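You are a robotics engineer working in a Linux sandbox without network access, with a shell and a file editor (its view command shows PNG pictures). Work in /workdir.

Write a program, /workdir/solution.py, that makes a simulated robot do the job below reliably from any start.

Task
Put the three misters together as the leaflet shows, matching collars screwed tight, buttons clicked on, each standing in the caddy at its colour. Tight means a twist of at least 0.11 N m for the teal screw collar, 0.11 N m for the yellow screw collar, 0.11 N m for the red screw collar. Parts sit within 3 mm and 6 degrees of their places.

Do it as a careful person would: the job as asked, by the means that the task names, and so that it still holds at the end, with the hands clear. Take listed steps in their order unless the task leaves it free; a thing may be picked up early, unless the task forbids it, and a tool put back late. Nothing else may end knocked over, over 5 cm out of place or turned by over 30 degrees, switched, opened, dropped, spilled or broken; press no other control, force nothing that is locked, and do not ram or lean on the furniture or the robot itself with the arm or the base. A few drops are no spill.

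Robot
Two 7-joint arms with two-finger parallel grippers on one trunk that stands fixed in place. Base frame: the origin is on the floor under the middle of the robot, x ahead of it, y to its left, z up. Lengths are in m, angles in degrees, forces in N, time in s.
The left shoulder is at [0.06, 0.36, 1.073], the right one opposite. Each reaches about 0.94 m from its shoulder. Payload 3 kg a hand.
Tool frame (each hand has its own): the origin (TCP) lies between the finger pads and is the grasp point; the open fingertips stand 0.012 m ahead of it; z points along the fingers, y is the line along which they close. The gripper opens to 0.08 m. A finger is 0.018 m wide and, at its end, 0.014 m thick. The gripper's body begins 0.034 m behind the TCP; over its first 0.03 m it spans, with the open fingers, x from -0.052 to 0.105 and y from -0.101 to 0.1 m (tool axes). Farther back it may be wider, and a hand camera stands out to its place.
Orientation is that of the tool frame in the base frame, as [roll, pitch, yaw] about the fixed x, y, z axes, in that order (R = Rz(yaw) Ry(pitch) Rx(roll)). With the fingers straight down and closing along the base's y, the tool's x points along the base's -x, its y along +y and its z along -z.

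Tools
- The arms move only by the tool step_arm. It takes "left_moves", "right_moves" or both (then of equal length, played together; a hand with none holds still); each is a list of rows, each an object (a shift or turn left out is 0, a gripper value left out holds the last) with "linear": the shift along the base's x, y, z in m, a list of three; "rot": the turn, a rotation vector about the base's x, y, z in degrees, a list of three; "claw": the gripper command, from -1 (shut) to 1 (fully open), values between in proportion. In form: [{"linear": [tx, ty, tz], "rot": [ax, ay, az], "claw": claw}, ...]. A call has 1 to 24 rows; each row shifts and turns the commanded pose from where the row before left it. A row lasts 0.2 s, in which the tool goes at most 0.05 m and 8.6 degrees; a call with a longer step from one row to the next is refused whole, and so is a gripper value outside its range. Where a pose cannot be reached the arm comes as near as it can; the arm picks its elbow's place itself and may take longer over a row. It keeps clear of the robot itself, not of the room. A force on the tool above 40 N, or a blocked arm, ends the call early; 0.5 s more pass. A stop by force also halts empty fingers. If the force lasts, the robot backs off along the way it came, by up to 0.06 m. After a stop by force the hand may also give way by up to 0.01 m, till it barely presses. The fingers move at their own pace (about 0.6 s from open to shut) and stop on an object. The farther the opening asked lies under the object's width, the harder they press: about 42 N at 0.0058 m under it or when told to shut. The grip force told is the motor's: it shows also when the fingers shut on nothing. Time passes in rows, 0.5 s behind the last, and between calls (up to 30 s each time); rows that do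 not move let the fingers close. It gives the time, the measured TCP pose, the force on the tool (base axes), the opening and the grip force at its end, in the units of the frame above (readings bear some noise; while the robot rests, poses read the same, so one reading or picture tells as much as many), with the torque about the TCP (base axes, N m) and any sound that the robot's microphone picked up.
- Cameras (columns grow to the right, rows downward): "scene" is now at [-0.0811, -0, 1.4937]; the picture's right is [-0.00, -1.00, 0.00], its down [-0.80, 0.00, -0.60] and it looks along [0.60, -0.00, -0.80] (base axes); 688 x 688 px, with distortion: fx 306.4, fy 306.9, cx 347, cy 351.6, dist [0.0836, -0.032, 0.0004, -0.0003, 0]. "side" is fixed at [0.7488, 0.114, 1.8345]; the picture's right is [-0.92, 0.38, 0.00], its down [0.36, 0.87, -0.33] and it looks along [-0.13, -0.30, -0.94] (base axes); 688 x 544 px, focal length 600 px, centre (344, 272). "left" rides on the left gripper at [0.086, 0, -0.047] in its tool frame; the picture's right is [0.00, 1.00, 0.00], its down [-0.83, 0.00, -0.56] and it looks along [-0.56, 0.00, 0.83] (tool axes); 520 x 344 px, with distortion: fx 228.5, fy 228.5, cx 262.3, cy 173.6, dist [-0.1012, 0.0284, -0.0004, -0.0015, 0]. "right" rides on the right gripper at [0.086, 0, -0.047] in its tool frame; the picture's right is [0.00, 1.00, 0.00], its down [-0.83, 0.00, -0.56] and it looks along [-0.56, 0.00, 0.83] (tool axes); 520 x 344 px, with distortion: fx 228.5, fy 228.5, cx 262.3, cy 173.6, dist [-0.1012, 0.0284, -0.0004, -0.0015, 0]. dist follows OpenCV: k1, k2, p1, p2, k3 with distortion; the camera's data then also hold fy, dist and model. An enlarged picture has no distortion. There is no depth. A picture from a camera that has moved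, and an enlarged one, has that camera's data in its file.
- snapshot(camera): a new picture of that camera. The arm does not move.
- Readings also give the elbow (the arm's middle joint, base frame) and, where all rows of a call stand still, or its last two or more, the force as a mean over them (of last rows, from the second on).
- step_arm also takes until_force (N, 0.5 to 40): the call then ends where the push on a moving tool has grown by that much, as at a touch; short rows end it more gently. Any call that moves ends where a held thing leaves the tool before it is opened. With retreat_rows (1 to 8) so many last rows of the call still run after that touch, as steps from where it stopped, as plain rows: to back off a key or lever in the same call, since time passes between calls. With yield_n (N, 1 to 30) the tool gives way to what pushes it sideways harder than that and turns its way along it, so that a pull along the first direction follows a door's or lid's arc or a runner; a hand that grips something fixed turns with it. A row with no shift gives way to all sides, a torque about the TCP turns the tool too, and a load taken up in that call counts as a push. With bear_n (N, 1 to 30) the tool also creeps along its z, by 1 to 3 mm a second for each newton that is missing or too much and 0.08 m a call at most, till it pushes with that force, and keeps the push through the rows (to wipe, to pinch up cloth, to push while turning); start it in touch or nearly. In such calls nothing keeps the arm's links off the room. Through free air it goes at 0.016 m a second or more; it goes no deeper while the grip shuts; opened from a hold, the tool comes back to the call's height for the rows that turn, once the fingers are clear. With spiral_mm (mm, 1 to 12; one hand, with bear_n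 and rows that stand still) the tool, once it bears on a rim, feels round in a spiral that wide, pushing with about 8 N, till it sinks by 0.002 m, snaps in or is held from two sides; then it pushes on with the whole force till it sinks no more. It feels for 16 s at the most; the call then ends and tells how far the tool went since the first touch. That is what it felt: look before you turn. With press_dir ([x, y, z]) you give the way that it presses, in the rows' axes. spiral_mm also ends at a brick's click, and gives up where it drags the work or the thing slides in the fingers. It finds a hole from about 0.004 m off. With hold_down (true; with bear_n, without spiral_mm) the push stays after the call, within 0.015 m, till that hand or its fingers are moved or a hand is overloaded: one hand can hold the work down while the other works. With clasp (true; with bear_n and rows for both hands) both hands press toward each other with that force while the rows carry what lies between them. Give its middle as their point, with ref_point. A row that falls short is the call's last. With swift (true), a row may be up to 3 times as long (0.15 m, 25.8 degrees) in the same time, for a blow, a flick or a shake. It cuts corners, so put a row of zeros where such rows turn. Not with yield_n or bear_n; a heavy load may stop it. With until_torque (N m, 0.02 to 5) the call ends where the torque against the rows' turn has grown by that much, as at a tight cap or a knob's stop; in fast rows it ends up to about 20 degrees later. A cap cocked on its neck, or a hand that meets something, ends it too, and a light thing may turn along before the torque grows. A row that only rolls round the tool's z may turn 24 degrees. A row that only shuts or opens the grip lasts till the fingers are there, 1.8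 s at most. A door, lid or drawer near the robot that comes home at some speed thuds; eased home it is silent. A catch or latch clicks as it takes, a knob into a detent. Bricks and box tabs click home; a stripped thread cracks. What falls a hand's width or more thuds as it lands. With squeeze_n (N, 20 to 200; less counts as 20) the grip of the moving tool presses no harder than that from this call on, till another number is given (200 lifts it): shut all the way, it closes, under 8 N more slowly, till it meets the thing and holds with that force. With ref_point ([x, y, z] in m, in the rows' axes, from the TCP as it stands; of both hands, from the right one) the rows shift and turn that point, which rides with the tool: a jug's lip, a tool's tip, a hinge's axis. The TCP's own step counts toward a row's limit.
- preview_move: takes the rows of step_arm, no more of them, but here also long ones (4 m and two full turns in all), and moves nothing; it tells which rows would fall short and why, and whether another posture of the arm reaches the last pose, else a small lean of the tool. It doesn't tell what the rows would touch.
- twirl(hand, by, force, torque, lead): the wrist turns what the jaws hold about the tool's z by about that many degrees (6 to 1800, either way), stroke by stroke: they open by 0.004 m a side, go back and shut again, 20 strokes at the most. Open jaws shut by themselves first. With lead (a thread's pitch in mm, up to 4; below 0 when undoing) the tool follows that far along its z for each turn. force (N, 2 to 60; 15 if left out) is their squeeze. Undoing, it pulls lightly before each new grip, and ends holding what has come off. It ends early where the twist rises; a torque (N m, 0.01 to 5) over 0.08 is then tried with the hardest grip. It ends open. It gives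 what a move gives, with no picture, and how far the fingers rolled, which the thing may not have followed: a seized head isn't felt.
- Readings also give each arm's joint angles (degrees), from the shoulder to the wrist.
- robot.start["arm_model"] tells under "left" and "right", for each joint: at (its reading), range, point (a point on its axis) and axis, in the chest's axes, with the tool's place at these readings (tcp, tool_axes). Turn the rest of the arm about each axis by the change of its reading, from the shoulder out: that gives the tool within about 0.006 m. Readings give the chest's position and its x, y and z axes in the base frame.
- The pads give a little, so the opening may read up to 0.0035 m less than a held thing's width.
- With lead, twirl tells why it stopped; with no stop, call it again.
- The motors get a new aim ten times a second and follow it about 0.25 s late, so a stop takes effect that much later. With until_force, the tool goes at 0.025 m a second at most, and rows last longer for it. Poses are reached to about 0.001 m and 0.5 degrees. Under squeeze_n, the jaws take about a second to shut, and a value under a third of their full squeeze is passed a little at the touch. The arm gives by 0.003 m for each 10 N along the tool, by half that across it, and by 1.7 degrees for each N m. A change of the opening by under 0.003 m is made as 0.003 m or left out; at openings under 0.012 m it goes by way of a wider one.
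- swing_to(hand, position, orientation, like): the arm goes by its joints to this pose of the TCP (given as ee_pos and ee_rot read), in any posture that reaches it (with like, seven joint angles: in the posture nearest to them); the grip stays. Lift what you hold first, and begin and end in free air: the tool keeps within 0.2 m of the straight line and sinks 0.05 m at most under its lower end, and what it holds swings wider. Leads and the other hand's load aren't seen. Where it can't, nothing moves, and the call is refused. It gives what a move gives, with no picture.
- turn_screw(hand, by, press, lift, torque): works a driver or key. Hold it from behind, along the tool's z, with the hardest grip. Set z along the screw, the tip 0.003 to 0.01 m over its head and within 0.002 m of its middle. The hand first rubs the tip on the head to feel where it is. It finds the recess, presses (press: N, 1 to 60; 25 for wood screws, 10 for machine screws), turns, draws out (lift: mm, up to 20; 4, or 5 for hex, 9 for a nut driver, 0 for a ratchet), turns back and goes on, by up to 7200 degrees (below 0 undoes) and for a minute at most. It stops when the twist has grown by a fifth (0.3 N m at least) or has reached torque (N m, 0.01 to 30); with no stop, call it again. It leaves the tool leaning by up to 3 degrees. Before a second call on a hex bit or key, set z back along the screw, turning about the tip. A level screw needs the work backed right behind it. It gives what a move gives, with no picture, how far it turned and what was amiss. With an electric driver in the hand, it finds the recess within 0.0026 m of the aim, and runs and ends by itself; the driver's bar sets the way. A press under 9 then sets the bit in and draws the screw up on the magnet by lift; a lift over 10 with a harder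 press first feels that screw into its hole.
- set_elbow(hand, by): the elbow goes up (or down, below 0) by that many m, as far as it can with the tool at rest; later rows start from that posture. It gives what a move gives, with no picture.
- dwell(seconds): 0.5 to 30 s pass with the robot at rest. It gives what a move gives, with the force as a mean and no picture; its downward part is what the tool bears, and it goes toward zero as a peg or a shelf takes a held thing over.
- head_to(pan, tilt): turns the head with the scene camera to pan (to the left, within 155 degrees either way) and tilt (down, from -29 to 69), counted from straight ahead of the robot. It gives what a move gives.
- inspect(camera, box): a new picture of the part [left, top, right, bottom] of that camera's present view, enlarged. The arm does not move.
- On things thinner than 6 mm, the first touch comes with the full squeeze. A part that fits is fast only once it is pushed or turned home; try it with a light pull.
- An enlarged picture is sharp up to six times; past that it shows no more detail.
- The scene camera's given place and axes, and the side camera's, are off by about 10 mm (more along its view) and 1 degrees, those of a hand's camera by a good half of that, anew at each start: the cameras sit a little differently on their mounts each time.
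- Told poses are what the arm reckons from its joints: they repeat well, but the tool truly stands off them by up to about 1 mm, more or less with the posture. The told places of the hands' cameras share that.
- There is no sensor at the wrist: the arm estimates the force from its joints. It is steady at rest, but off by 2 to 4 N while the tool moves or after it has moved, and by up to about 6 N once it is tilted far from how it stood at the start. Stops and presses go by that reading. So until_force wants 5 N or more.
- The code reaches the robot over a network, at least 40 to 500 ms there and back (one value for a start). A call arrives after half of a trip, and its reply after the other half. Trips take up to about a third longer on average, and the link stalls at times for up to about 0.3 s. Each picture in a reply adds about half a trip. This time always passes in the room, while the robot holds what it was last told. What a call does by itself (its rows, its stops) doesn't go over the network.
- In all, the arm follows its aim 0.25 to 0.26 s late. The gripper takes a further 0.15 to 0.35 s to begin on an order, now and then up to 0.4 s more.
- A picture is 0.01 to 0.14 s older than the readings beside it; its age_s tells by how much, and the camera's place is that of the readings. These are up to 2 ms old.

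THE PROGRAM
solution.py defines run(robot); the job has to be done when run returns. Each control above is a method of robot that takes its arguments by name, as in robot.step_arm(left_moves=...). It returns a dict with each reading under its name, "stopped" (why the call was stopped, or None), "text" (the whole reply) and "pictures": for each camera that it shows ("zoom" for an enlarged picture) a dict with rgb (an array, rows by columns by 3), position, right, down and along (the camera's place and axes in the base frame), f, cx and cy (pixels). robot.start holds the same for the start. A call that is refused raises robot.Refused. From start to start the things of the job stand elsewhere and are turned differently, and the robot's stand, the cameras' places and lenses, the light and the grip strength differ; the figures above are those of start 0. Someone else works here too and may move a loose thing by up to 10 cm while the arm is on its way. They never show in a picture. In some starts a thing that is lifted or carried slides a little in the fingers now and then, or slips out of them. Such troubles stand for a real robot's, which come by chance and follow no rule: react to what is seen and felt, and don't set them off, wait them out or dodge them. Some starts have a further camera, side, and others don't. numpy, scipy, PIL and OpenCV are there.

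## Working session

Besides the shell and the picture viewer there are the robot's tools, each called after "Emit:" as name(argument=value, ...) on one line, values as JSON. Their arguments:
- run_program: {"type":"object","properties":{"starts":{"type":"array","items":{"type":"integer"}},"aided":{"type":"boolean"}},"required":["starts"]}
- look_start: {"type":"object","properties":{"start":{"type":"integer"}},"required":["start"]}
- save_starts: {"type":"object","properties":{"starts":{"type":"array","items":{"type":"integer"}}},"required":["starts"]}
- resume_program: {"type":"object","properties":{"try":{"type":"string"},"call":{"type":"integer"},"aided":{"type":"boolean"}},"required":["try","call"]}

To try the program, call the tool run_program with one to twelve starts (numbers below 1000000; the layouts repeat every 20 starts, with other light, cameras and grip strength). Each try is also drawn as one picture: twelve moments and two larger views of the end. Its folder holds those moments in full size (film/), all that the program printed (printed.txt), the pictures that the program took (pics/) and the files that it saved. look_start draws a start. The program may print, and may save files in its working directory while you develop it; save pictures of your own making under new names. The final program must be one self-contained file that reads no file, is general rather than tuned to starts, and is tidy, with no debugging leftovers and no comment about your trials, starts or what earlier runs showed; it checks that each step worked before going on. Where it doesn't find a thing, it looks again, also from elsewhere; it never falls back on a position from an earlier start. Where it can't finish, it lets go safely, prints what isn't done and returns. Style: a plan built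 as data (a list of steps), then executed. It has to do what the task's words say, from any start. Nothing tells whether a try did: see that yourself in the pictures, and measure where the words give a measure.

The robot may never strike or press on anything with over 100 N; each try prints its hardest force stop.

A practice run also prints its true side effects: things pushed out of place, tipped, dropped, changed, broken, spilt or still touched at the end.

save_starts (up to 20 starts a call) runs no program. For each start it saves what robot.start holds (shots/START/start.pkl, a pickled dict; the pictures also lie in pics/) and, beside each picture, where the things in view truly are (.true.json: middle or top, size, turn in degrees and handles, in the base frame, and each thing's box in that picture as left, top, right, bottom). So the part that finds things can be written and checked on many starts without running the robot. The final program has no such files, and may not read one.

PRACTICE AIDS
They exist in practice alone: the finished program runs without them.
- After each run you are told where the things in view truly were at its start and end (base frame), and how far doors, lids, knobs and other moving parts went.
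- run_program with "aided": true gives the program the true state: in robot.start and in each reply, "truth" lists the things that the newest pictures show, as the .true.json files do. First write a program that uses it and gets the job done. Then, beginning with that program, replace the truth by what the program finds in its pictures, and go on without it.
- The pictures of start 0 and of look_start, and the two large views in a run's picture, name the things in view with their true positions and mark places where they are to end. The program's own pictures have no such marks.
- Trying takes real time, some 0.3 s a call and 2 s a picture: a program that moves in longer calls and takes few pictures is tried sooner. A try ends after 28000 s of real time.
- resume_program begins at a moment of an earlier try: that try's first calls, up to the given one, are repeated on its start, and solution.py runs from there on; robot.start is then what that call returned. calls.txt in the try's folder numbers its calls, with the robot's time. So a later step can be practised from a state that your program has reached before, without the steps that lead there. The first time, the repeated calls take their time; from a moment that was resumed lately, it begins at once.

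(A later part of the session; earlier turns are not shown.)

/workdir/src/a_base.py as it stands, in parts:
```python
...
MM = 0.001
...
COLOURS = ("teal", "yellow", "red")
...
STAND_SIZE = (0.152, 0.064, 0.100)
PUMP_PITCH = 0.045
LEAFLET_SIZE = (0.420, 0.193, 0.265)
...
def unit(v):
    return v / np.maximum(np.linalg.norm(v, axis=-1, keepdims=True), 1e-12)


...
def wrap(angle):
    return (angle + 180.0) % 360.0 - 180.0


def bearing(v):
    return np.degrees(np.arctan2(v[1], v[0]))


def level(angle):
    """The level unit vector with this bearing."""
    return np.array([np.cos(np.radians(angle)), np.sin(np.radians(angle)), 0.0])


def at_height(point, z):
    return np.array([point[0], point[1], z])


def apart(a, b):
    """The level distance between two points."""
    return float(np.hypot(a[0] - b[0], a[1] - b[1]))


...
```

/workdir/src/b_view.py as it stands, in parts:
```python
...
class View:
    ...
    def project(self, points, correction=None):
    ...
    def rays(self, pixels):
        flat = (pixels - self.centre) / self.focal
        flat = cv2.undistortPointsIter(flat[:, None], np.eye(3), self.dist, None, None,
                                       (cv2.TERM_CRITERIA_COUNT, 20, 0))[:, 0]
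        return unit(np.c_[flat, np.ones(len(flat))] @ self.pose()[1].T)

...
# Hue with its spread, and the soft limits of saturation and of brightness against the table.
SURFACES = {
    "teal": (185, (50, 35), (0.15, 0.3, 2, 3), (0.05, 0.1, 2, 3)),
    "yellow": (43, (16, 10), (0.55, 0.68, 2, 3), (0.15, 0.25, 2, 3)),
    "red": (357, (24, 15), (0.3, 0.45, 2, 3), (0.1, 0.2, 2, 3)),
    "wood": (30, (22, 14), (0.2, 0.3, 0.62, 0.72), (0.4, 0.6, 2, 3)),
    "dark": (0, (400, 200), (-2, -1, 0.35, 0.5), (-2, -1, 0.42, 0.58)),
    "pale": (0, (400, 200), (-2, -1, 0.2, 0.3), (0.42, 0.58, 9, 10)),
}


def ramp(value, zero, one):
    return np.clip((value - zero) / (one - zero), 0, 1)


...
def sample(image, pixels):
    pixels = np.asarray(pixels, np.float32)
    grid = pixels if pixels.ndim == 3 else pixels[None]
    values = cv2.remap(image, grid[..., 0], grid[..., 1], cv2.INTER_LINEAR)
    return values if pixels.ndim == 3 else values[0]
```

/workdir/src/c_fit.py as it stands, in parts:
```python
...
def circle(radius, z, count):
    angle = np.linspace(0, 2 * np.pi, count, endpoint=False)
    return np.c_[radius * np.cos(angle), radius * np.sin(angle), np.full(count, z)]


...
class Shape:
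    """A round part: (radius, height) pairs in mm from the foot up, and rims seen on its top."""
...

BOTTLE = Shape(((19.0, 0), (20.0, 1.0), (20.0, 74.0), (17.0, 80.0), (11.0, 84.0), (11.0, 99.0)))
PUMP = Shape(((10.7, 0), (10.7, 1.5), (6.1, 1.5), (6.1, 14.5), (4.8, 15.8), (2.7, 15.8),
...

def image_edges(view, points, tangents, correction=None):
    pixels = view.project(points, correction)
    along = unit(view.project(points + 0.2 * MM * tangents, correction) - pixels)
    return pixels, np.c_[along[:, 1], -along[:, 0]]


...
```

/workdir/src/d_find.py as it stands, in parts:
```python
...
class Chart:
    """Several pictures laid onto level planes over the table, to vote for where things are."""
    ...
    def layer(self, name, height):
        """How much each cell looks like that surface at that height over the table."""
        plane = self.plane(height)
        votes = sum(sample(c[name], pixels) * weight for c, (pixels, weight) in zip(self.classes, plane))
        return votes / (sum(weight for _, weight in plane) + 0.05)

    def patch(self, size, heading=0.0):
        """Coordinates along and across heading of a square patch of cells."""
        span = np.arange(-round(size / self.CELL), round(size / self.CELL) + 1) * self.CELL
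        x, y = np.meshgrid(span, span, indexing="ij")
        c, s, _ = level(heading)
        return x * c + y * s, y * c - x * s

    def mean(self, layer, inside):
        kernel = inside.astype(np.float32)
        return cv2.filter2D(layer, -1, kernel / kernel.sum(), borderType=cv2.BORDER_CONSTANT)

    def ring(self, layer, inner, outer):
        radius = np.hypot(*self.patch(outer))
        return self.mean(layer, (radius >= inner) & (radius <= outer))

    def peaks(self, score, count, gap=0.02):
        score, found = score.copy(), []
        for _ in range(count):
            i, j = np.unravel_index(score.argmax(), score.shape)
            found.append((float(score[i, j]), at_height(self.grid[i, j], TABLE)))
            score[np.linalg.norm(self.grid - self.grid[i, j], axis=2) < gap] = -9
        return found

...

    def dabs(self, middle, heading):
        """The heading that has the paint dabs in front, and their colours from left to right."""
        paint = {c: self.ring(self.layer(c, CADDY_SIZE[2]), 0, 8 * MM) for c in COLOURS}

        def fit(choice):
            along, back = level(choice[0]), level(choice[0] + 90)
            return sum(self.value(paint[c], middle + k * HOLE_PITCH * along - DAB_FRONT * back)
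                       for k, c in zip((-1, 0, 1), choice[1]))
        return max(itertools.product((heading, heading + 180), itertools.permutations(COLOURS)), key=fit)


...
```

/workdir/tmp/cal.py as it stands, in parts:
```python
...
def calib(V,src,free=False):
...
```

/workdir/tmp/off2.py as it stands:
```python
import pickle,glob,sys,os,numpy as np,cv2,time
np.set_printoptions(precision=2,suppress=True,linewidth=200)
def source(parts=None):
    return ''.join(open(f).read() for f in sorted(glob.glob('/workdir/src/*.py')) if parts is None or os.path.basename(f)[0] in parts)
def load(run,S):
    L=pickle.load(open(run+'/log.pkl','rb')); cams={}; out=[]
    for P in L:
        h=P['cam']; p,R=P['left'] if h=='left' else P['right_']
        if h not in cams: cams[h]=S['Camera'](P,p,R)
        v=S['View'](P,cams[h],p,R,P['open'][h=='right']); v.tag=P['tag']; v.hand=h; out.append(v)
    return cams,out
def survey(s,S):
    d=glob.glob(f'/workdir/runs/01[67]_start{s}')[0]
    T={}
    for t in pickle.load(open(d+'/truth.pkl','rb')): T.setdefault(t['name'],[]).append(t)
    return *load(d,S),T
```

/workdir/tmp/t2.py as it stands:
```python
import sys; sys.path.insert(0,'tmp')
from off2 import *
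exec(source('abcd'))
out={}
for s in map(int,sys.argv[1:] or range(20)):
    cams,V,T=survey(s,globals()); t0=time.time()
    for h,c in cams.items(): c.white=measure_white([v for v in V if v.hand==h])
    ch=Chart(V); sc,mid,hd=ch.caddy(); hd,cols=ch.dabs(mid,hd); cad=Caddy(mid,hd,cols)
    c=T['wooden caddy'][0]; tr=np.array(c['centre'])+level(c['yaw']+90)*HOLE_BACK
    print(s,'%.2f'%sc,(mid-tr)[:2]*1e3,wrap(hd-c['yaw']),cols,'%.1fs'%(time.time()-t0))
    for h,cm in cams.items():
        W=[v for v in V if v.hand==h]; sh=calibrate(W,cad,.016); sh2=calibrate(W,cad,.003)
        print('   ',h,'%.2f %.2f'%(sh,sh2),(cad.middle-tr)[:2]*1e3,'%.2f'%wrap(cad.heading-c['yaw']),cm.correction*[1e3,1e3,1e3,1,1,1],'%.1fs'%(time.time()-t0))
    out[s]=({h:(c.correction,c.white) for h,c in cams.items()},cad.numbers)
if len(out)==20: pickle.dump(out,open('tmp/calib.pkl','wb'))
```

View /workdir/tmp/a.png

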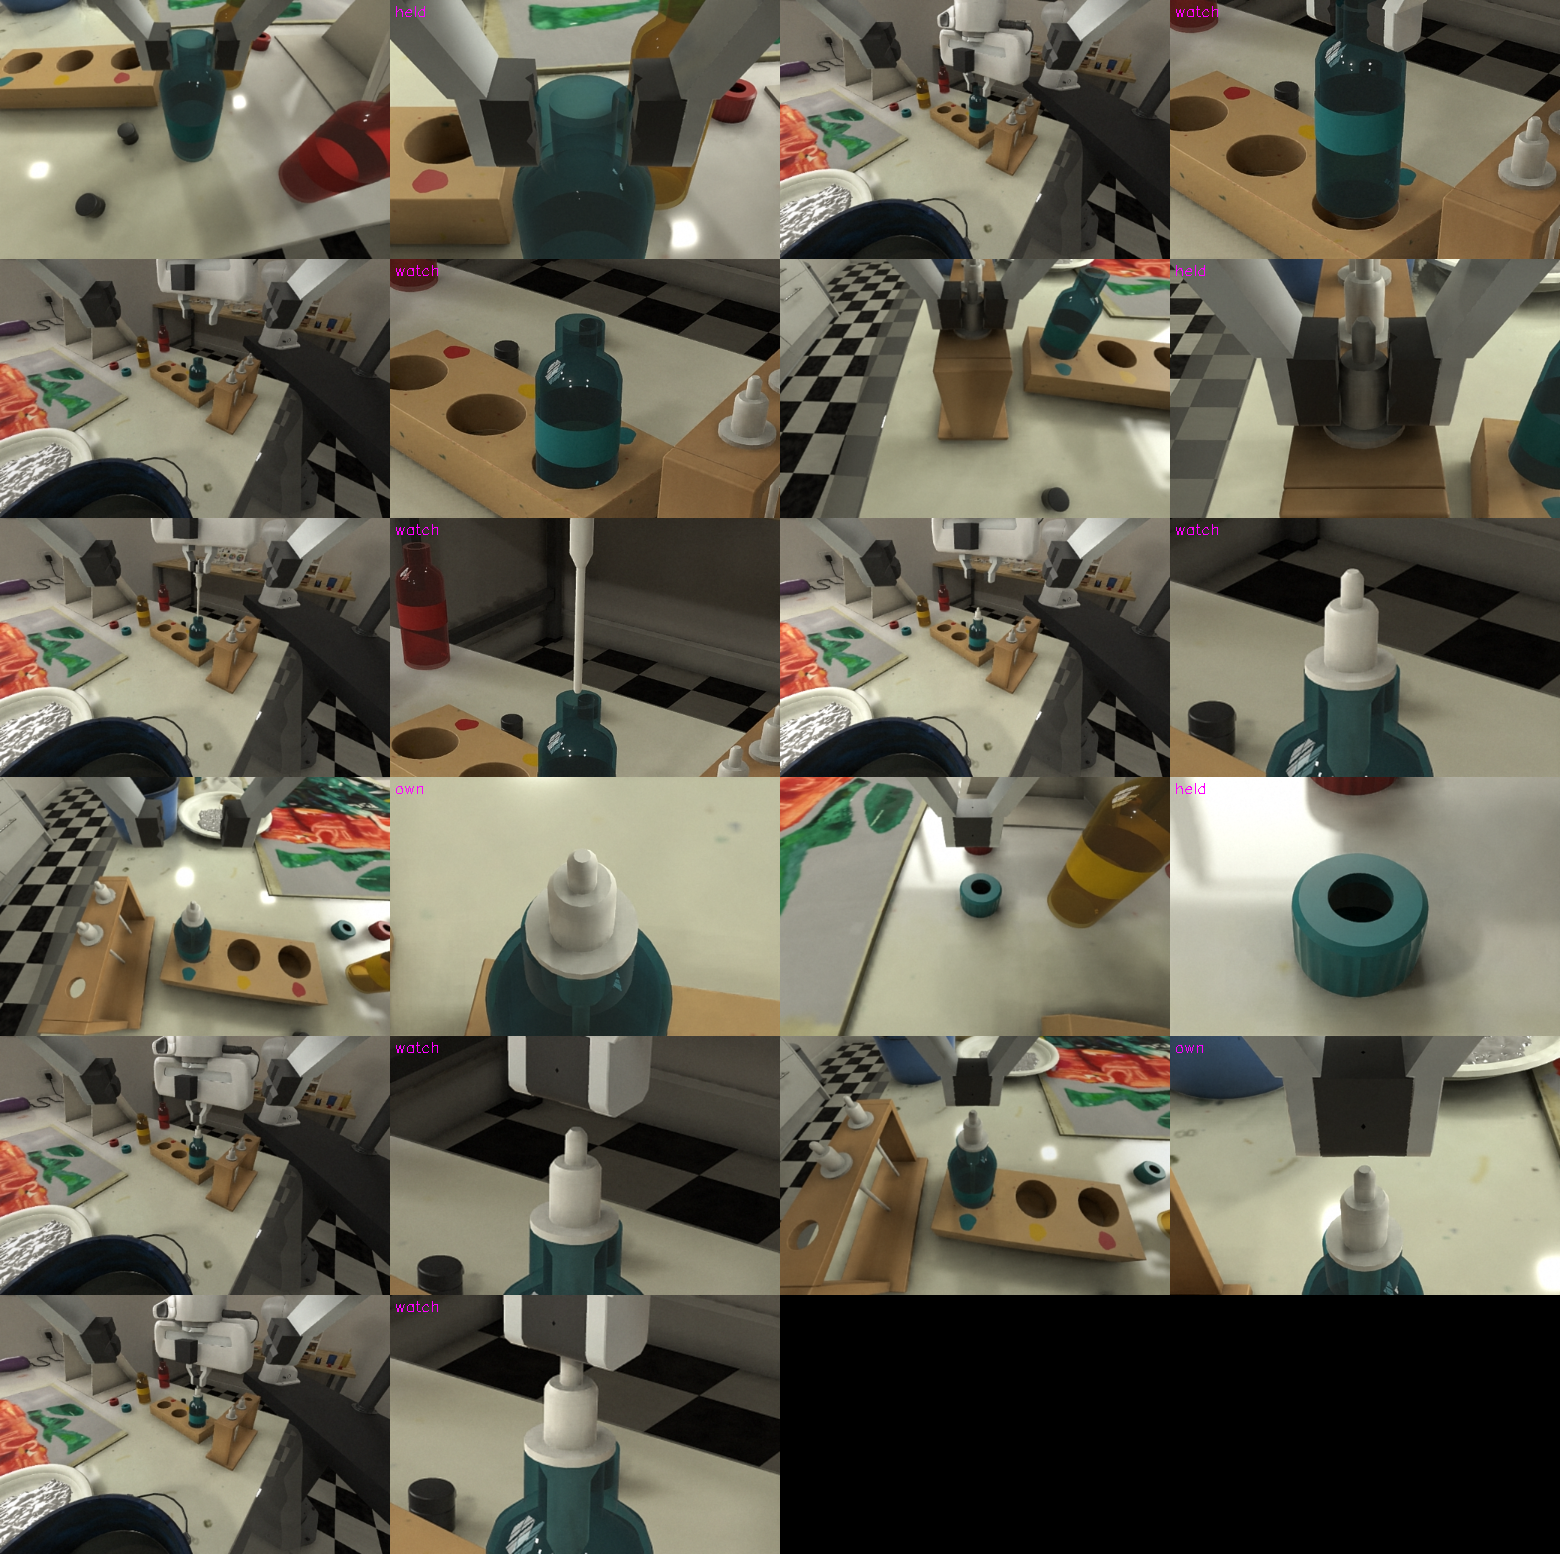

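View /workdir/tmp/b.png

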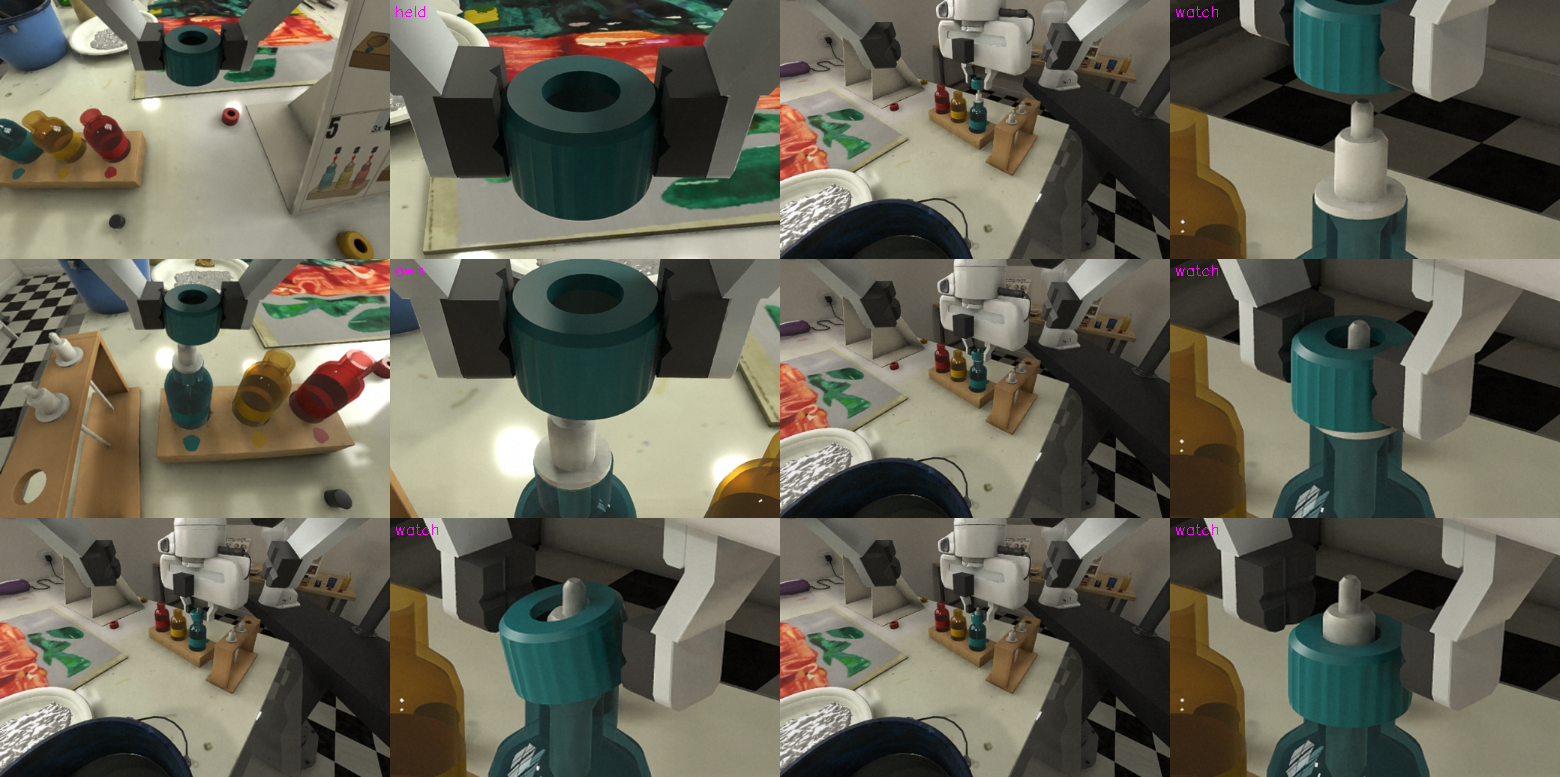

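```bash
cd /workdir; python - <<'E'
s=open('src/c_fit.py').read()
a=s.index('BOTTLE = Shape'); b=s.index('def image_edges')
s=s[:a]+'''BOTTLE = Shape(((19.0, 0), (20.0, 1.0), (20.0, 73.4), (17.5, 79.0), (11.0, 84.0), (11.0, 99.0)))
PUMP = Shape(((10.5, 0), (10.5, 2.0), (6.0, 2.0), (6.0, 14.5), (5.1, 15.8), (2.5, 15.8),
              (2.5, 22.5), (1.55, 23.9)))
COLLAR = Shape(((14.5, 0), (14.5, 15.5), (13.0, 17.0)), rims=((7.0, 17.0),))
BUTTON = Shape(((7.95, 0), (7.95, 14.6), (7.35, 15.2)))


'''+s[b:]
open('src/c_fit.py','w').write(s)
E
python tmp/t2.py >/dev/null
cat > tmp/t6.py <<'E'
import sys; sys.path.insert(0,'tmp')
from off2 import *
exec(source('abcd'))
C=pickle.load(open('tmp/calib.pkl','rb')); import collections
D=collections.defaultdict(list); ims=[]
for s in range(20):
    cams,V,T=survey(s,globals())
    for h,cm in cams.items(): cm.correction,cm.white=C[s][0][h]
    def add(k,pts):
        for v in V:
            uv=v.project(np.array(pts)); ok=(sample(v.open,uv)>.9)&(unit(v.eye-np.array(pts))[:,2]>.6)
            if ok.any(): D[k]+=list(cv2.cvtColor((sample(v.smooth,uv)/v.camera.white).astype('f4')[None],cv2.COLOR_RGB2HSV)[0][ok])
    for col in COLOURS:
        add(col+'b',[at_height(T[col+' mister bottle'][0]['centre'],z) for z in (.82,.84,.86,.88)])
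        add(col+'c',[at_height(T[col+' screw collar'][0]['centre'],.817)+.0105*level(a) for a in (0,120,240)])
        add('colhole',[at_height(T[col+' screw collar'][0]['centre'],.817)])
    add('button',[at_height(t['centre'],.81) for t in T['spray button']])
    add('table',[at_height(t['centre'],.8)+.025*level(a) for t in T['spray button'] for a in (0,120,240)])
    add('pump',[at_height(t['centre'],.906) for t in T['spray pump']])
    P=np.array(sorted(t['centre'] for t in T['spray pump'])); add('stand',[at_height((P[0]+P[1])/2,.9),at_height((P[2]+P[1])/2,.9)])
    if s in (0,4,8,12):
        ch=Chart(V); 
        ims.append(np.hstack([np.dstack([ch.layer('teal',.015),ch.layer('yellow',.015),ch.layer('red',.015)]),np.dstack([ch.layer('teal',.06),ch.layer('yellow',.06),ch.layer('red',.06)]),np.dstack([ch.layer('dark',.01),ch.layer('pale',.01)*.3,ch.layer('dark',.01)]),np.dstack([ch.layer('pale',.1),ch.layer('wood',.1),ch.layer('wood',.1)])][::-1])[::-1,::-1])
cv2.imwrite('tmp/a.png',np.vstack(ims)*255)
for k,a in D.items():
    a=np.array(a); 
    if 'red' in k: a[:,0]=wrap(a[:,0])
    print(k,*np.percentile(a,[5,15,50,85,95],axis=0).T)
E
python tmp/t6.py
```

```text
tealb [184.26 187.03 196.   200.25 201.94] [0.26 0.32 0.42 0.58 0.66] [0.23 0.27 0.33 0.41 0.47]
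tealc [ 51.08 189.95 193.65 199.   202.67] [0.21 0.29 0.44 0.55 0.6 ] [0.42 0.56 0.7  0.85 0.97]
colhole [  0.41   3.68  47.04 204.79 358.96] [0.35 0.56 0.88 0.98 0.99] [0.06 0.09 0.15 0.25 0.34]
yellowb [31.34 32.72 34.95 41.93 43.65] [0.46 0.55 0.67 0.8  0.86] [0.35 0.41 0.56 0.67 0.76]
yellowc [38.81 40.59 42.71 44.45 45.44] [0.35 0.47 0.66 0.77 0.81] [0.65 0.73 0.82 0.93 1.  ]
redb [-1.84 -0.75  0.77  2.53  4.33] [0.41 0.47 0.57 0.68 0.73] [0.31 0.37 0.47 0.57 0.62]
redc [-13.04  -7.2   -1.9    0.45   1.33] [0.27 0.37 0.53 0.66 0.7 ] [0.53 0.6  0.71 0.84 0.91]
button [ 63.79 210.52 225.2  239.75 269.82] [0.02 0.04 0.08 0.11 0.18] [0.19 0.21 0.26 0.32 0.38]
table [ 35.91  46.24  59.45  99.05 235.04] [0.02 0.03 0.04 0.08 0.24] [0.55 0.73 0.89 1.01 1.08]
pump [ 29.34 224.87 238.86 274.18 325.37] [0.01 0.02 0.03 0.06 0.07] [0.77 0.87 1.   1.15 1.24]
stand [28.86 29.64 30.87 31.99 32.51] [0.38 0.4  0.41 0.43 0.44] [0.77 0.81 0.88 0.96 0.99][ WARN:0@6.148] global loadsave.cpp:1063 imwrite_ Unsupported depth image for selected encoder is fallbacked to CV_8U.
```

View /workdir/tmp/a.png

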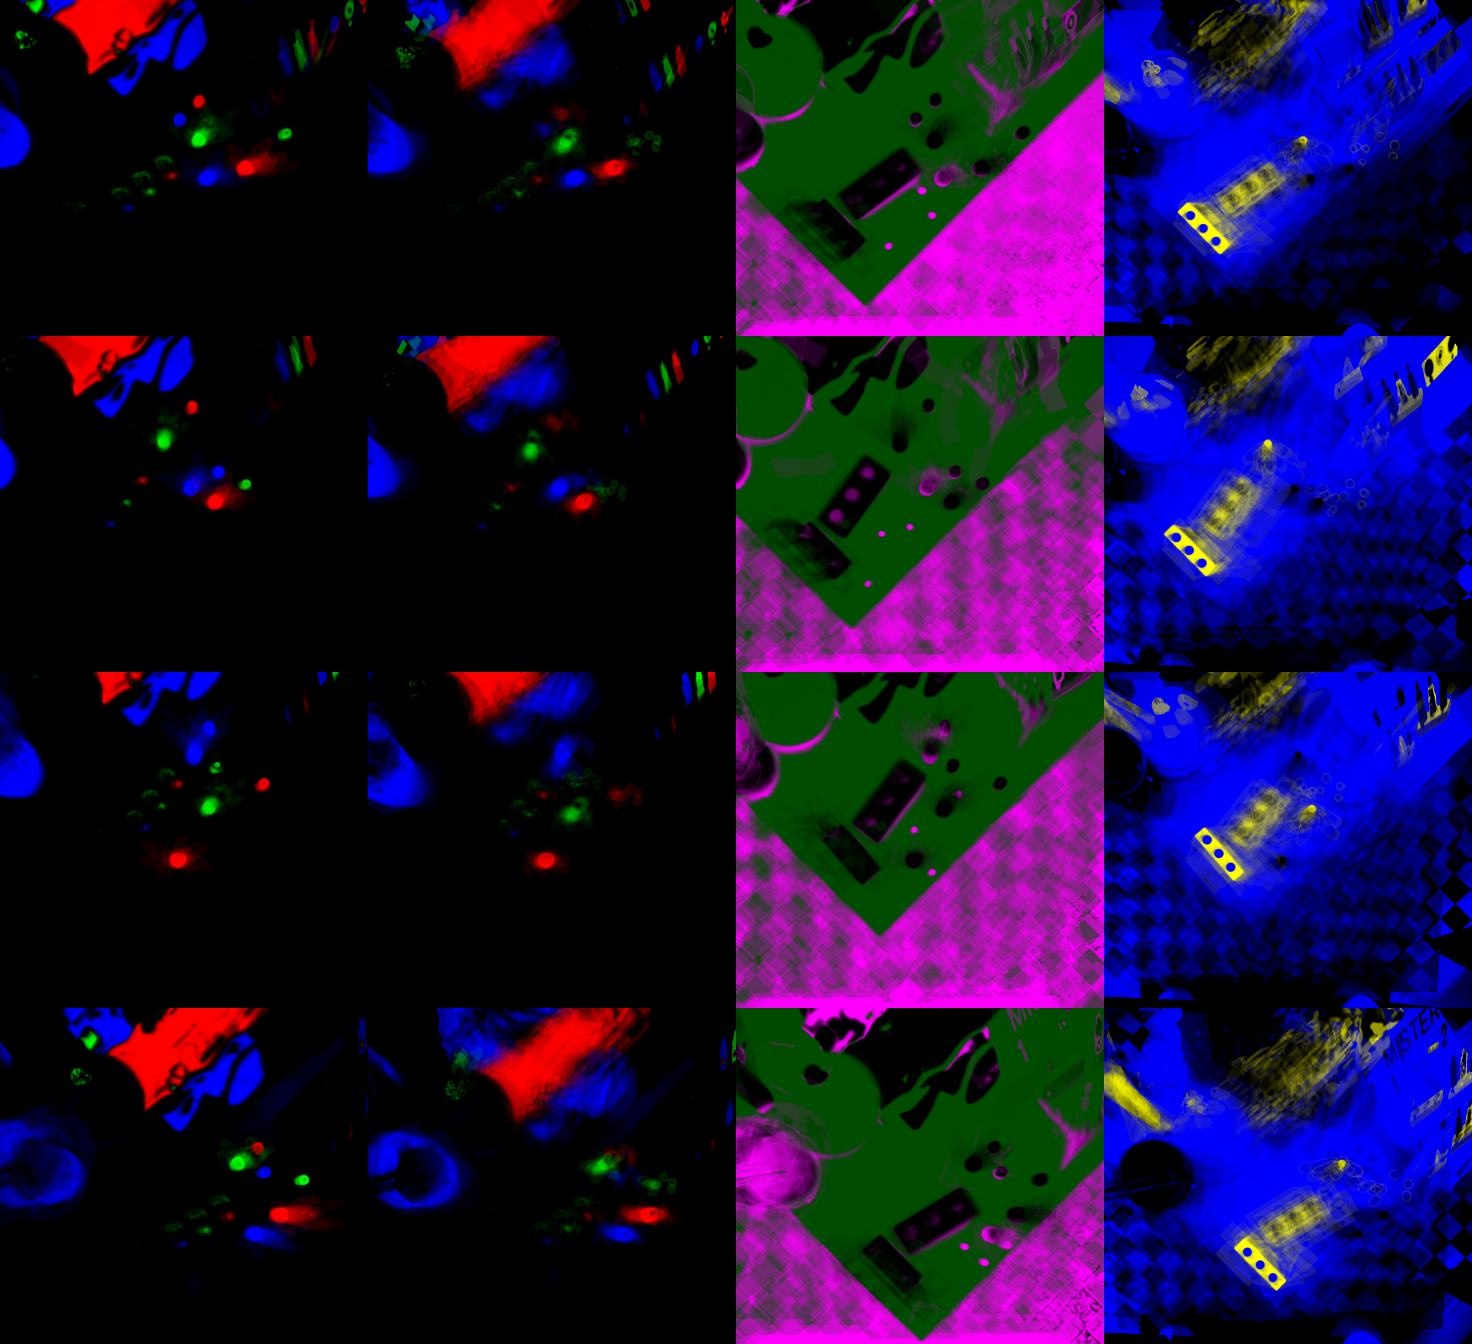

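```bash
cd /workdir; python - <<'E'
s=open('src/b_view.py').read()
a=s.index('SURFACES = {'); b=s.index('def ramp')
s=s[:a]+'''SURFACES = {
    "teal": (193, (26, 15), (0.15, 0.28, 2, 3), (0.05, 0.12, 2, 3)),
    "yellow": (42, (13, 9), (0.42, 0.55, 2, 3), (0.2, 0.32, 2, 3)),
    "red": (356, (20, 13), (0.25, 0.4, 2, 3), (0.08, 0.18, 2, 3)),
    "wood": (31, (14, 8), (0.18, 0.28, 0.5, 0.6), (0.45, 0.65, 2, 3)),
    "dark": (0, (400, 200), (-2, -1, 0.2, 0.3), (-2, -1, 0.4, 0.55)),
    "pale": (0, (400, 200), (-2, -1, 0.15, 0.25), (0.4, 0.55, 9, 10)),
}


'''+s[b:]
open('src/b_view.py','w').write(s)
s=open('src/d_find.py').read()
s=s.replace('''    def dabs(self''','''    def stand(self):
        """The likeliest drying stand: its score, its middle and its heading."""
        wood, best = self.layer("wood", STAND_SIZE[2]), []
        for heading in range(0, 180, 3):
            u, v = self.patch(0.1, heading)
            rim = np.maximum(np.abs(u) - STAND_SIZE[0] / 2, np.abs(v) - STAND_TOP_WIDTH / 2)
            hole = np.min([np.hypot(u - k * PUMP_PITCH, v) for k in (-1, 0, 1)], 0)
            score = (self.mean(wood, (rim < -2 * MM) & (hole > 13 * MM))
                     - 0.5 * self.mean(wood, hole < 7 * MM)
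                     - 0.5 * self.mean(wood, (rim > 2 * MM) & (rim < 12 * MM)))
            best.append((*self.peaks(score, 1)[0], heading))
        return max(best, key=lambda b: b[0])

    def likeness(self, kind, colour):
        """For each cell, how much it looks as if such a part stood there."""
        if kind == "bottle":
            layers = [(self.layer(colour, h), r * MM) for h, r in ((0.005, 20), (0.04, 20), (0.07, 20), (0.095, 11))]
            cores = [self.ring(layer, 0, r - 3 * MM) for layer, r in layers]
            rims = [self.ring(layer, r + 3 * MM, r + 12 * MM) for layer, r in layers]
            return 0.5 * (np.min(cores, 0) + np.mean(cores, 0)) - np.mean(rims, 0)
        if kind == "collar":
            paint = self.layer(colour, 0.012)
            return (self.ring(paint, 7 * MM, 13 * MM) - self.ring(paint, 20 * MM, 27 * MM)
                    - 0.5 * self.ring(self.layer(colour, 0.06), 0, 10 * MM))
        dark = self.layer("dark", 0.008)
        return (self.ring(dark, 0, 6 * MM) - self.ring(dark, 13 * MM, 19 * MM)
                - 0.5 * (1 - self.ring(self.layer("pale", 0.0), 14 * MM, 22 * MM)))

    def dabs(self''')
open('src/d_find.py','w').write(s)
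s=open('src/a_base.py').read()
s=s.replace("PUMP_PITCH = 0.045","STAND_TOP_WIDTH, PUMP_PITCH = 0.044, 0.045")
open('src/a_base.py','w').write(s)
E
cat > tmp/t7.py <<'E'
import sys; sys.path.insert(0,'tmp')
from off2 import *
exec(source('abcd'))
C=pickle.load(open('tmp/calib.pkl','rb'))
for s in range(20):
    cams,V,T=survey(s,globals())
    for h,cm in cams.items(): cm.correction,cm.white=C[s][0][h]
    t0=time.time(); ch=Chart(V); o=f'{s:2d} '
    P=np.array(sorted(t['centre'] for t in T['spray pump'])); sc,m,hd=ch.stand(); o+='st %.2f %.0f %.0f |'%(sc,apart(m,P[1])*1e3,wrap(2*(hd-bearing(P[2]-P[0])))/2)
    for kind,nm in (('bottle',' mister bottle'),('collar',' screw collar'),('button','spray button')):
        for c in COLOURS if kind!='button' else ['']:
            pk=ch.peaks(ch.likeness(kind,c),8,.03); tr=[t['centre'] for t in T[c+nm]]
            for t in tr:
                b=min(pk,key=lambda p:apart(p[1],t)); o+=' %.2f/%.0f'%(b[0],apart(b[1],t)*1e3)
            f=[p for p in pk if min(apart(p[1],t) for t in tr)>.012][0]; o+=' (%.2f)'%f[0]
            if f[0]>.4: o+=str(f[1][:2])
        o+=' |'
    print(o,'%.1fs'%(time.time()-t0))
E
python tmp/t7.py
```

```text
 0 st 0.78 2 0 | 0.66/1 (0.21) 0.60/2 (0.13) 0.64/2 (0.17) | 0.87/1 (0.34) 0.77/2 (0.58)[0.97 0.37] 0.90/3 (0.48)[1.02 0.27] | 0.98/1 0.96/2 0.91/1 (0.41)[0.78 0.26] | 4.8s
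 1 st 0.76 2 0 | 0.62/2 (0.08) 0.58/2 (0.13) 0.65/1 (0.15) | 0.73/2 (0.35) 0.85/1 (0.52)[ 1.05 -0.4 ] 0.91/1 (0.48)[1.02 0.34] | 0.94/1 0.86/2 0.70/2 (0.46)[0.78 0.34] | 4.1s
 2 st 0.78 2 -1 | 0.58/2 (0.18) 0.48/1 (0.10) 0.65/2 (0.24) | 0.75/2 (0.23) 0.53/1 (0.56)[1.05 0.26] 0.77/2 (0.51)[1.02 0.2 ] | 0.91/1 0.95/1 0.78/2 (0.46)[0.77 0.21] | 3.8s
 3 st 0.79 2 0 | 0.61/2 (0.24) 0.49/1 (0.16) 0.55/1 (0.19) | 0.92/0 (0.39) 0.81/0 (0.57)[0.93 0.26] 0.88/3 (0.50)[0.99 0.16] | 0.96/1 0.87/2 0.94/3 (0.49)[ 1.04 -0.17] | 3.9s
 4 st 0.75 2 0 | 0.60/1 (0.09) 0.52/1 (0.12) 0.67/1 (0.33) | 0.83/2 (0.22) 0.75/1 (0.29) 0.87/3 (0.40) | 0.81/1 0.91/1 0.91/1 (0.35) | 3.7s
 5 st 0.78 2 -1 | 0.62/2 (0.07) 0.60/2 (0.12) 0.67/1 (0.28) | 0.89/1 (0.30) 0.81/2 (0.61)[1.01 0.34] 0.71/1 (0.45)[1.05 0.22] | 0.90/1 0.85/1 0.93/0 (0.45)[ 1.03 -0.39] | 3.7s
 6 st 0.77 1 -1 | 0.62/3 (0.21) 0.60/1 (0.12) 0.65/1 (0.18) | 0.91/1 (0.46)[1.05 0.34] 0.75/0 (0.56)[0.93 0.34] 0.90/3 (0.49)[0.99 0.23] | 0.88/2 0.95/1 0.35/1 (0.44)[ 1.04 -0.1 ] | 4.2s
 7 st 0.80 3 0 | 0.62/3 (0.15) 0.53/1 (0.12) 0.67/1 (0.17) | 0.90/2 (0.55)[1.05 0.34] 0.80/1 (0.62)[1.02 0.3 ] 0.89/1 (0.48)[0.99 0.23] | 0.95/1 0.96/1 0.81/1 (0.45)[ 1.04 -0.1 ] | 4.0s
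 8 st 0.74 1 1 | 0.59/3 (0.08) 0.54/1 (0.10) 0.67/1 (0.23) | 0.62/3 (0.42)[ 1.05 -0.39] 0.74/3 (0.34) 0.89/1 (0.18) | 0.87/1 0.93/0 0.93/142 (0.36) | 4.0s
 9 st 0.82 2 1 | 0.64/1 (0.11) 0.62/0 (0.14) 0.60/3 (0.16) | 0.94/2 (0.51)[1.04 0.34] 0.87/0 (0.58)[0.94 0.34] 0.86/1 (0.48)[0.99 0.23] | 0.85/2 0.95/2 0.88/2 (0.49)[ 1.04 -0.1 ] | 3.6s
10 st 0.82 2 -1 | 0.57/1 (0.17) 0.60/1 (0.10) 0.61/2 (0.17) | 0.92/2 (0.54)[1.04 0.34] 0.89/1 (0.55)[0.94 0.34] 0.87/1 (0.48)[0.99 0.23] | 0.95/1 0.95/1 0.62/3 (0.42)[0.74 0.24] | 3.6s
11 st 0.77 2 -1 | 0.62/0 (0.06) 0.55/1 (0.09) 0.65/0 (0.30) | 0.87/1 (0.30) 0.84/1 (0.42)[1.01 0.41] 0.88/2 (0.54)[ 1.04 -0.38] | 0.96/1 0.96/2 0.98/0 (0.35) | 3.8s
12 st 0.79 1 0 | 0.64/1 (0.21) 0.50/0 (0.13) 0.61/1 (0.19) | 0.83/1 (0.35) 0.87/1 (0.53)[0.9  0.23] 0.63/1 (0.51)[0.95 0.13] | 0.91/1 0.94/2 0.40/4 (0.55)[ 1.   -0.21] | 3.7s
13 st 0.78 2 0 | 0.66/2 (0.19) 0.57/0 (0.13) 0.62/1 (0.20) | 0.66/0 (0.60)[1.05 0.34] 0.86/1 (0.58)[1.02 0.3 ] 0.92/1 (0.50)[0.99 0.23] | 0.89/3 0.96/1 0.96/1 (0.39) | 4.6s
14 st 0.77 2 -0 | 0.69/2 (0.07) 0.55/1 (0.13) 0.67/2 (0.14) | 0.84/1 (0.47)[ 1.02 -0.39] 0.86/1 (0.41)[ 1.05 -0.43] 0.91/1 (0.50)[1.02 0.34] | 0.92/2 0.95/1 0.88/2 (0.43)[0.86 0.28] | 3.7s
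15 st 0.76 0 1 | 0.66/2 (0.08) 0.45/1 (0.12) 0.66/1 (0.27) | 0.94/3 (0.25) 0.83/2 (0.38) 0.91/2 (0.46)[1.05 0.21] | 0.93/1 0.86/1 0.66/1 (0.43)[ 1.04 -0.42] | 3.9s
16 st 0.79 3 1 | 0.63/2 (0.21) 0.58/0 (0.10) 0.60/2 (0.22) | 0.81/1 (0.36) 0.88/0 (0.78)[0.98 0.19] 0.89/1 (0.52)[0.95 0.13] | 0.83/1 0.89/0 0.93/2 (0.54)[ 1.   -0.21] | 3.9s
17 st 0.80 2 0 | 0.64/1 (0.17) 0.53/1 (0.09) 0.63/0 (0.18) | 0.67/1 (0.23) 0.88/1 (0.54)[0.96 0.28] 0.88/1 (0.46)[1.02 0.2 ] | 0.94/1 0.93/1 0.96/1 (0.41)[0.77 0.21] | 4.7s
18 st 0.78 2 0 | 0.62/2 (0.11) 0.55/1 (0.13) 0.68/0 (0.21) | 0.64/2 (0.36) 0.84/1 (0.78)[1.02 0.3 ] 0.88/1 (0.51)[0.99 0.23] | 0.92/2 0.85/1 0.96/2 (0.45)[ 1.04 -0.1 ] | 3.7s
19 st 0.77 2 2 | 0.59/2 (0.15) 0.51/2 (0.12) 0.66/1 (0.18) | 0.85/1 (0.39) 0.80/1 (0.51)[0.97 0.37] 0.85/1 (0.48)[1.02 0.27] | 0.95/1 0.96/2 0.98/0 (0.36) | 4.6s
```

```bash
cd /workdir; cat > src/e_room.py <<'E'


# ---------------------------------------------------------------------------- obstacles

def feature_cloud(views):
    """Points over the table on which pairs of pictures agree."""
    sift, matcher = cv2.SIFT_create(contrastThreshold=0.02), cv2.BFMatcher()
    features = []
    for view in views:
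        grey = cv2.cvtColor(view.rgb, cv2.COLOR_RGB2GRAY)
        keys, marks = sift.detectAndCompute(grey, (view.open > 0.5).astype(np.uint8))
        if len(keys) > 2:
            features.append((view.eye, view.rays(np.array([k.pt for k in keys]) - 0.25), marks))
    cloud = [np.zeros((0, 3))]
    for (eye_a, rays_a, marks_a), (eye_b, rays_b, marks_b) in itertools.combinations(features, 2):
        pairs = [(best.queryIdx, best.trainIdx) for best, second in matcher.knnMatch(marks_a, marks_b, 2)
                 if best.distance < 0.85 * second.distance]
        if not pairs:
            continue
        a, b = rays_a[[i for i, _ in pairs]], rays_b[[j for _, j in pairs]]
        cosine, base = (a * b).sum(1), eye_b - eye_a
        sine2 = np.maximum(1 - cosine ** 2, 1e-9)
        reach_a = (a @ base - cosine * (b @ base)) / sine2
        reach_b = (cosine * (a @ base) - b @ base) / sine2
        on_a, on_b = eye_a + reach_a[:, None] * a, eye_b + reach_b[:, None] * b
        good = ((np.linalg.norm(on_a - on_b, axis=1) < 1.5 * MM) & (sine2 > 0.02)
                & (np.minimum(reach_a, reach_b) > 0.1) & (on_a[:, 2] > TABLE + 0.02))
        cloud.append((on_a + on_b)[good] / 2)
    return np.vstack(cloud)


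def find_leaflet(cloud):
    """The middle and the heading of the tent card, from the print on its sloping face."""
    width, depth, height = LEAFLET_SIZE
    cloud = cloud[cloud[:, 2] < TABLE + height]
    high = cloud[:, 2] > TABLE + 0.13
    best = (0, None, None)
    for heading in np.arange(0, 360, 1.0):
        ridge = cloud @ level(heading + 90) + (TABLE + height - cloud[:, 2]) * depth / 2 / height
        for offset in np.unique(np.round(ridge[high] / 0.004)) * 0.004:
            on_face = np.abs(ridge - offset) < 0.004
            votes = (on_face & high).sum() + 0.3 * on_face.sum()
            if votes > best[0]:
                best = (votes, heading, on_face, offset)
    if best[0] < 15:
        return None
    _, heading, on_face, offset = best
    return heading, offset, np.sort(cloud[on_face] @ level(heading)),cloud[on_face]
E
cat > tmp/t8.py <<'E'
import sys; sys.path.insert(0,'tmp')
from off2 import *
exec(source('abcde'))
C=pickle.load(open('tmp/calib.pkl','rb')); ims=[]
for s in range(20):
    cams,V,T=survey(s,globals())
    for h,cm in cams.items(): cm.correction,cm.white=C[s][0][h]
    t0=time.time(); cl=feature_cloud(V); r=find_leaflet(cl); o=''
    if r:
        hd,off,u,pts=r; o=f'hd {hd} off {off:.3f} n {len(u)} u {u[:3]*1e3} {u[-3:]*1e3}'
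        if 'mister leaflet' in T: t=T['mister leaflet'][0]; o+=f" TRUE {t['yaw']} {np.array(t['centre'])@level(hd+90):.3f} {(np.array(t['centre'])@level(hd)+np.array([-.21,.21]))*1e3}"
    print(s,len(cl),o,'%.1fs'%(time.time()-t0))
    im=np.full((330,390,3),255,np.uint8); f=lambda p:(int(195-p[1]*300),int(400-p[0]*300))
    for p in cl: cv2.circle(im,f(p),1,tuple(int(a) for a in cv2.applyColorMap(np.uint8([[np.clip((p[2]-.8)/.3*255,0,255)]]),cv2.COLORMAP_JET)[0,0]),-1)
    for k,ts in T.items():
        if 'collar' in k or 'button' in k or 'mister b' in k:
            for t in ts: cv2.circle(im,f(t['centre']),4,(0,0,0),1)
    cv2.putText(im,str(s),(4,16),0,.6,(255,0,255)); ims.append(im)
cv2.imwrite('tmp/a.png',np.vstack([np.hstack(ims[i:i+4]) for i in range(0,20,4)]))
E
python tmp/t8.py
```

```text
0 791 hd 305.0 off 0.592 n 167 u [134.79 137.81 144.4 ] [762.95 766.48 775.76] TRUE -45.0 0.588 [578.02 998.02] 2.6s
1 839 hd 300.0 off 0.664 n 141 u [ 28.46 141.12 141.31] [637.28 640.3  640.42] TRUE -43.0 0.682 [487.26 907.26] 2.6s
2 470 hd 306.0 off 0.520 n 81 u [214.52 214.57 306.69] [770.79 826.83 855.81] 2.6s
3 582 hd 134.0 off -0.288 n 121 u [-490.56 -489.66 -489.11] [-347.93 -347.28 -332.23] 2.9s
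4 561 hd 147.0 off -0.352 n 122 u [-819.37 -814.87 -812.33] [-325.45 -325.45 -323.27] 2.2s
5 791 hd 128.0 off -0.448 n 145 u [-537.78 -499.29 -444.95] [-223.08  -90.74  -88.4 ] TRUE -40.0 -0.541 [-1065.44  -645.44] 2.8s
6 701 hd 327.0 off 0.416 n 163 u [297.01 318.01 320.22] [730.92 730.97 731.01] 2.8s
7 646 hd 308.0 off 0.516 n 145 u [166.01 166.29 167.49] [765.47 768.59 774.07] 2.9s
8 588 hd 141.0 off -0.412 n 131 u [-725.07 -634.78 -614.62] [-387.84 -386.73 -318.91] 3.5s
9 663 hd 234.0 off 0.500 n 171 u [-601.48 -466.49 -457.7 ] [-321.7  -321.69 -313.24] 3.4s
10 686 hd 126.0 off -0.424 n 144 u [-769.39 -472.93 -415.72] [-140.39 -138.23  -69.91] 2.4s
11 692 hd 89.0 off -0.580 n 144 u [-261.8    31.28   31.84] [116.05 116.4  116.85] 2.0s
12 632 hd 305.0 off 0.448 n 119 u [181.22 209.31 212.51] [908.73 918.21 927.95] 2.0s
13 632 hd 113.0 off -0.388 n 123 u [-381.14 -298.38 -281.72] [-71.35 -69.34 110.87] 1.8s
14 576 hd 48.0 off -0.344 n 112 u [318.93 434.22 492.29] [601.29 601.77 601.81] TRUE -47.0 -0.900 [216.55 636.55] 1.7s
15 546 hd 136.0 off -0.372 n 111 u [-853.32 -843.79 -581.09] [-316.35 -314.59 -305.56] 1.8s
16 619 hd 301.0 off 0.492 n 123 u [ 33.03 157.56 162.92] [774.45 776.19 790.69] 1.9s
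17 558 hd 324.0 off 0.452 n 129 u [231.06 349.45 354.93] [569.64 570.22 670.31] 1.8s
18 779 hd 140.0 off -0.264 n 182 u [-890.94 -833.13 -480.45] [-276.73 -256.17 -245.81] TRUE -44.0 -0.310 [-1136.45  -716.45] 1.5s
19 634 hd 124.0 off -0.452 n 150 u [-709.07 -662.22 -662.03] [-191.28 -191.12 -139.97] 2.3s
```

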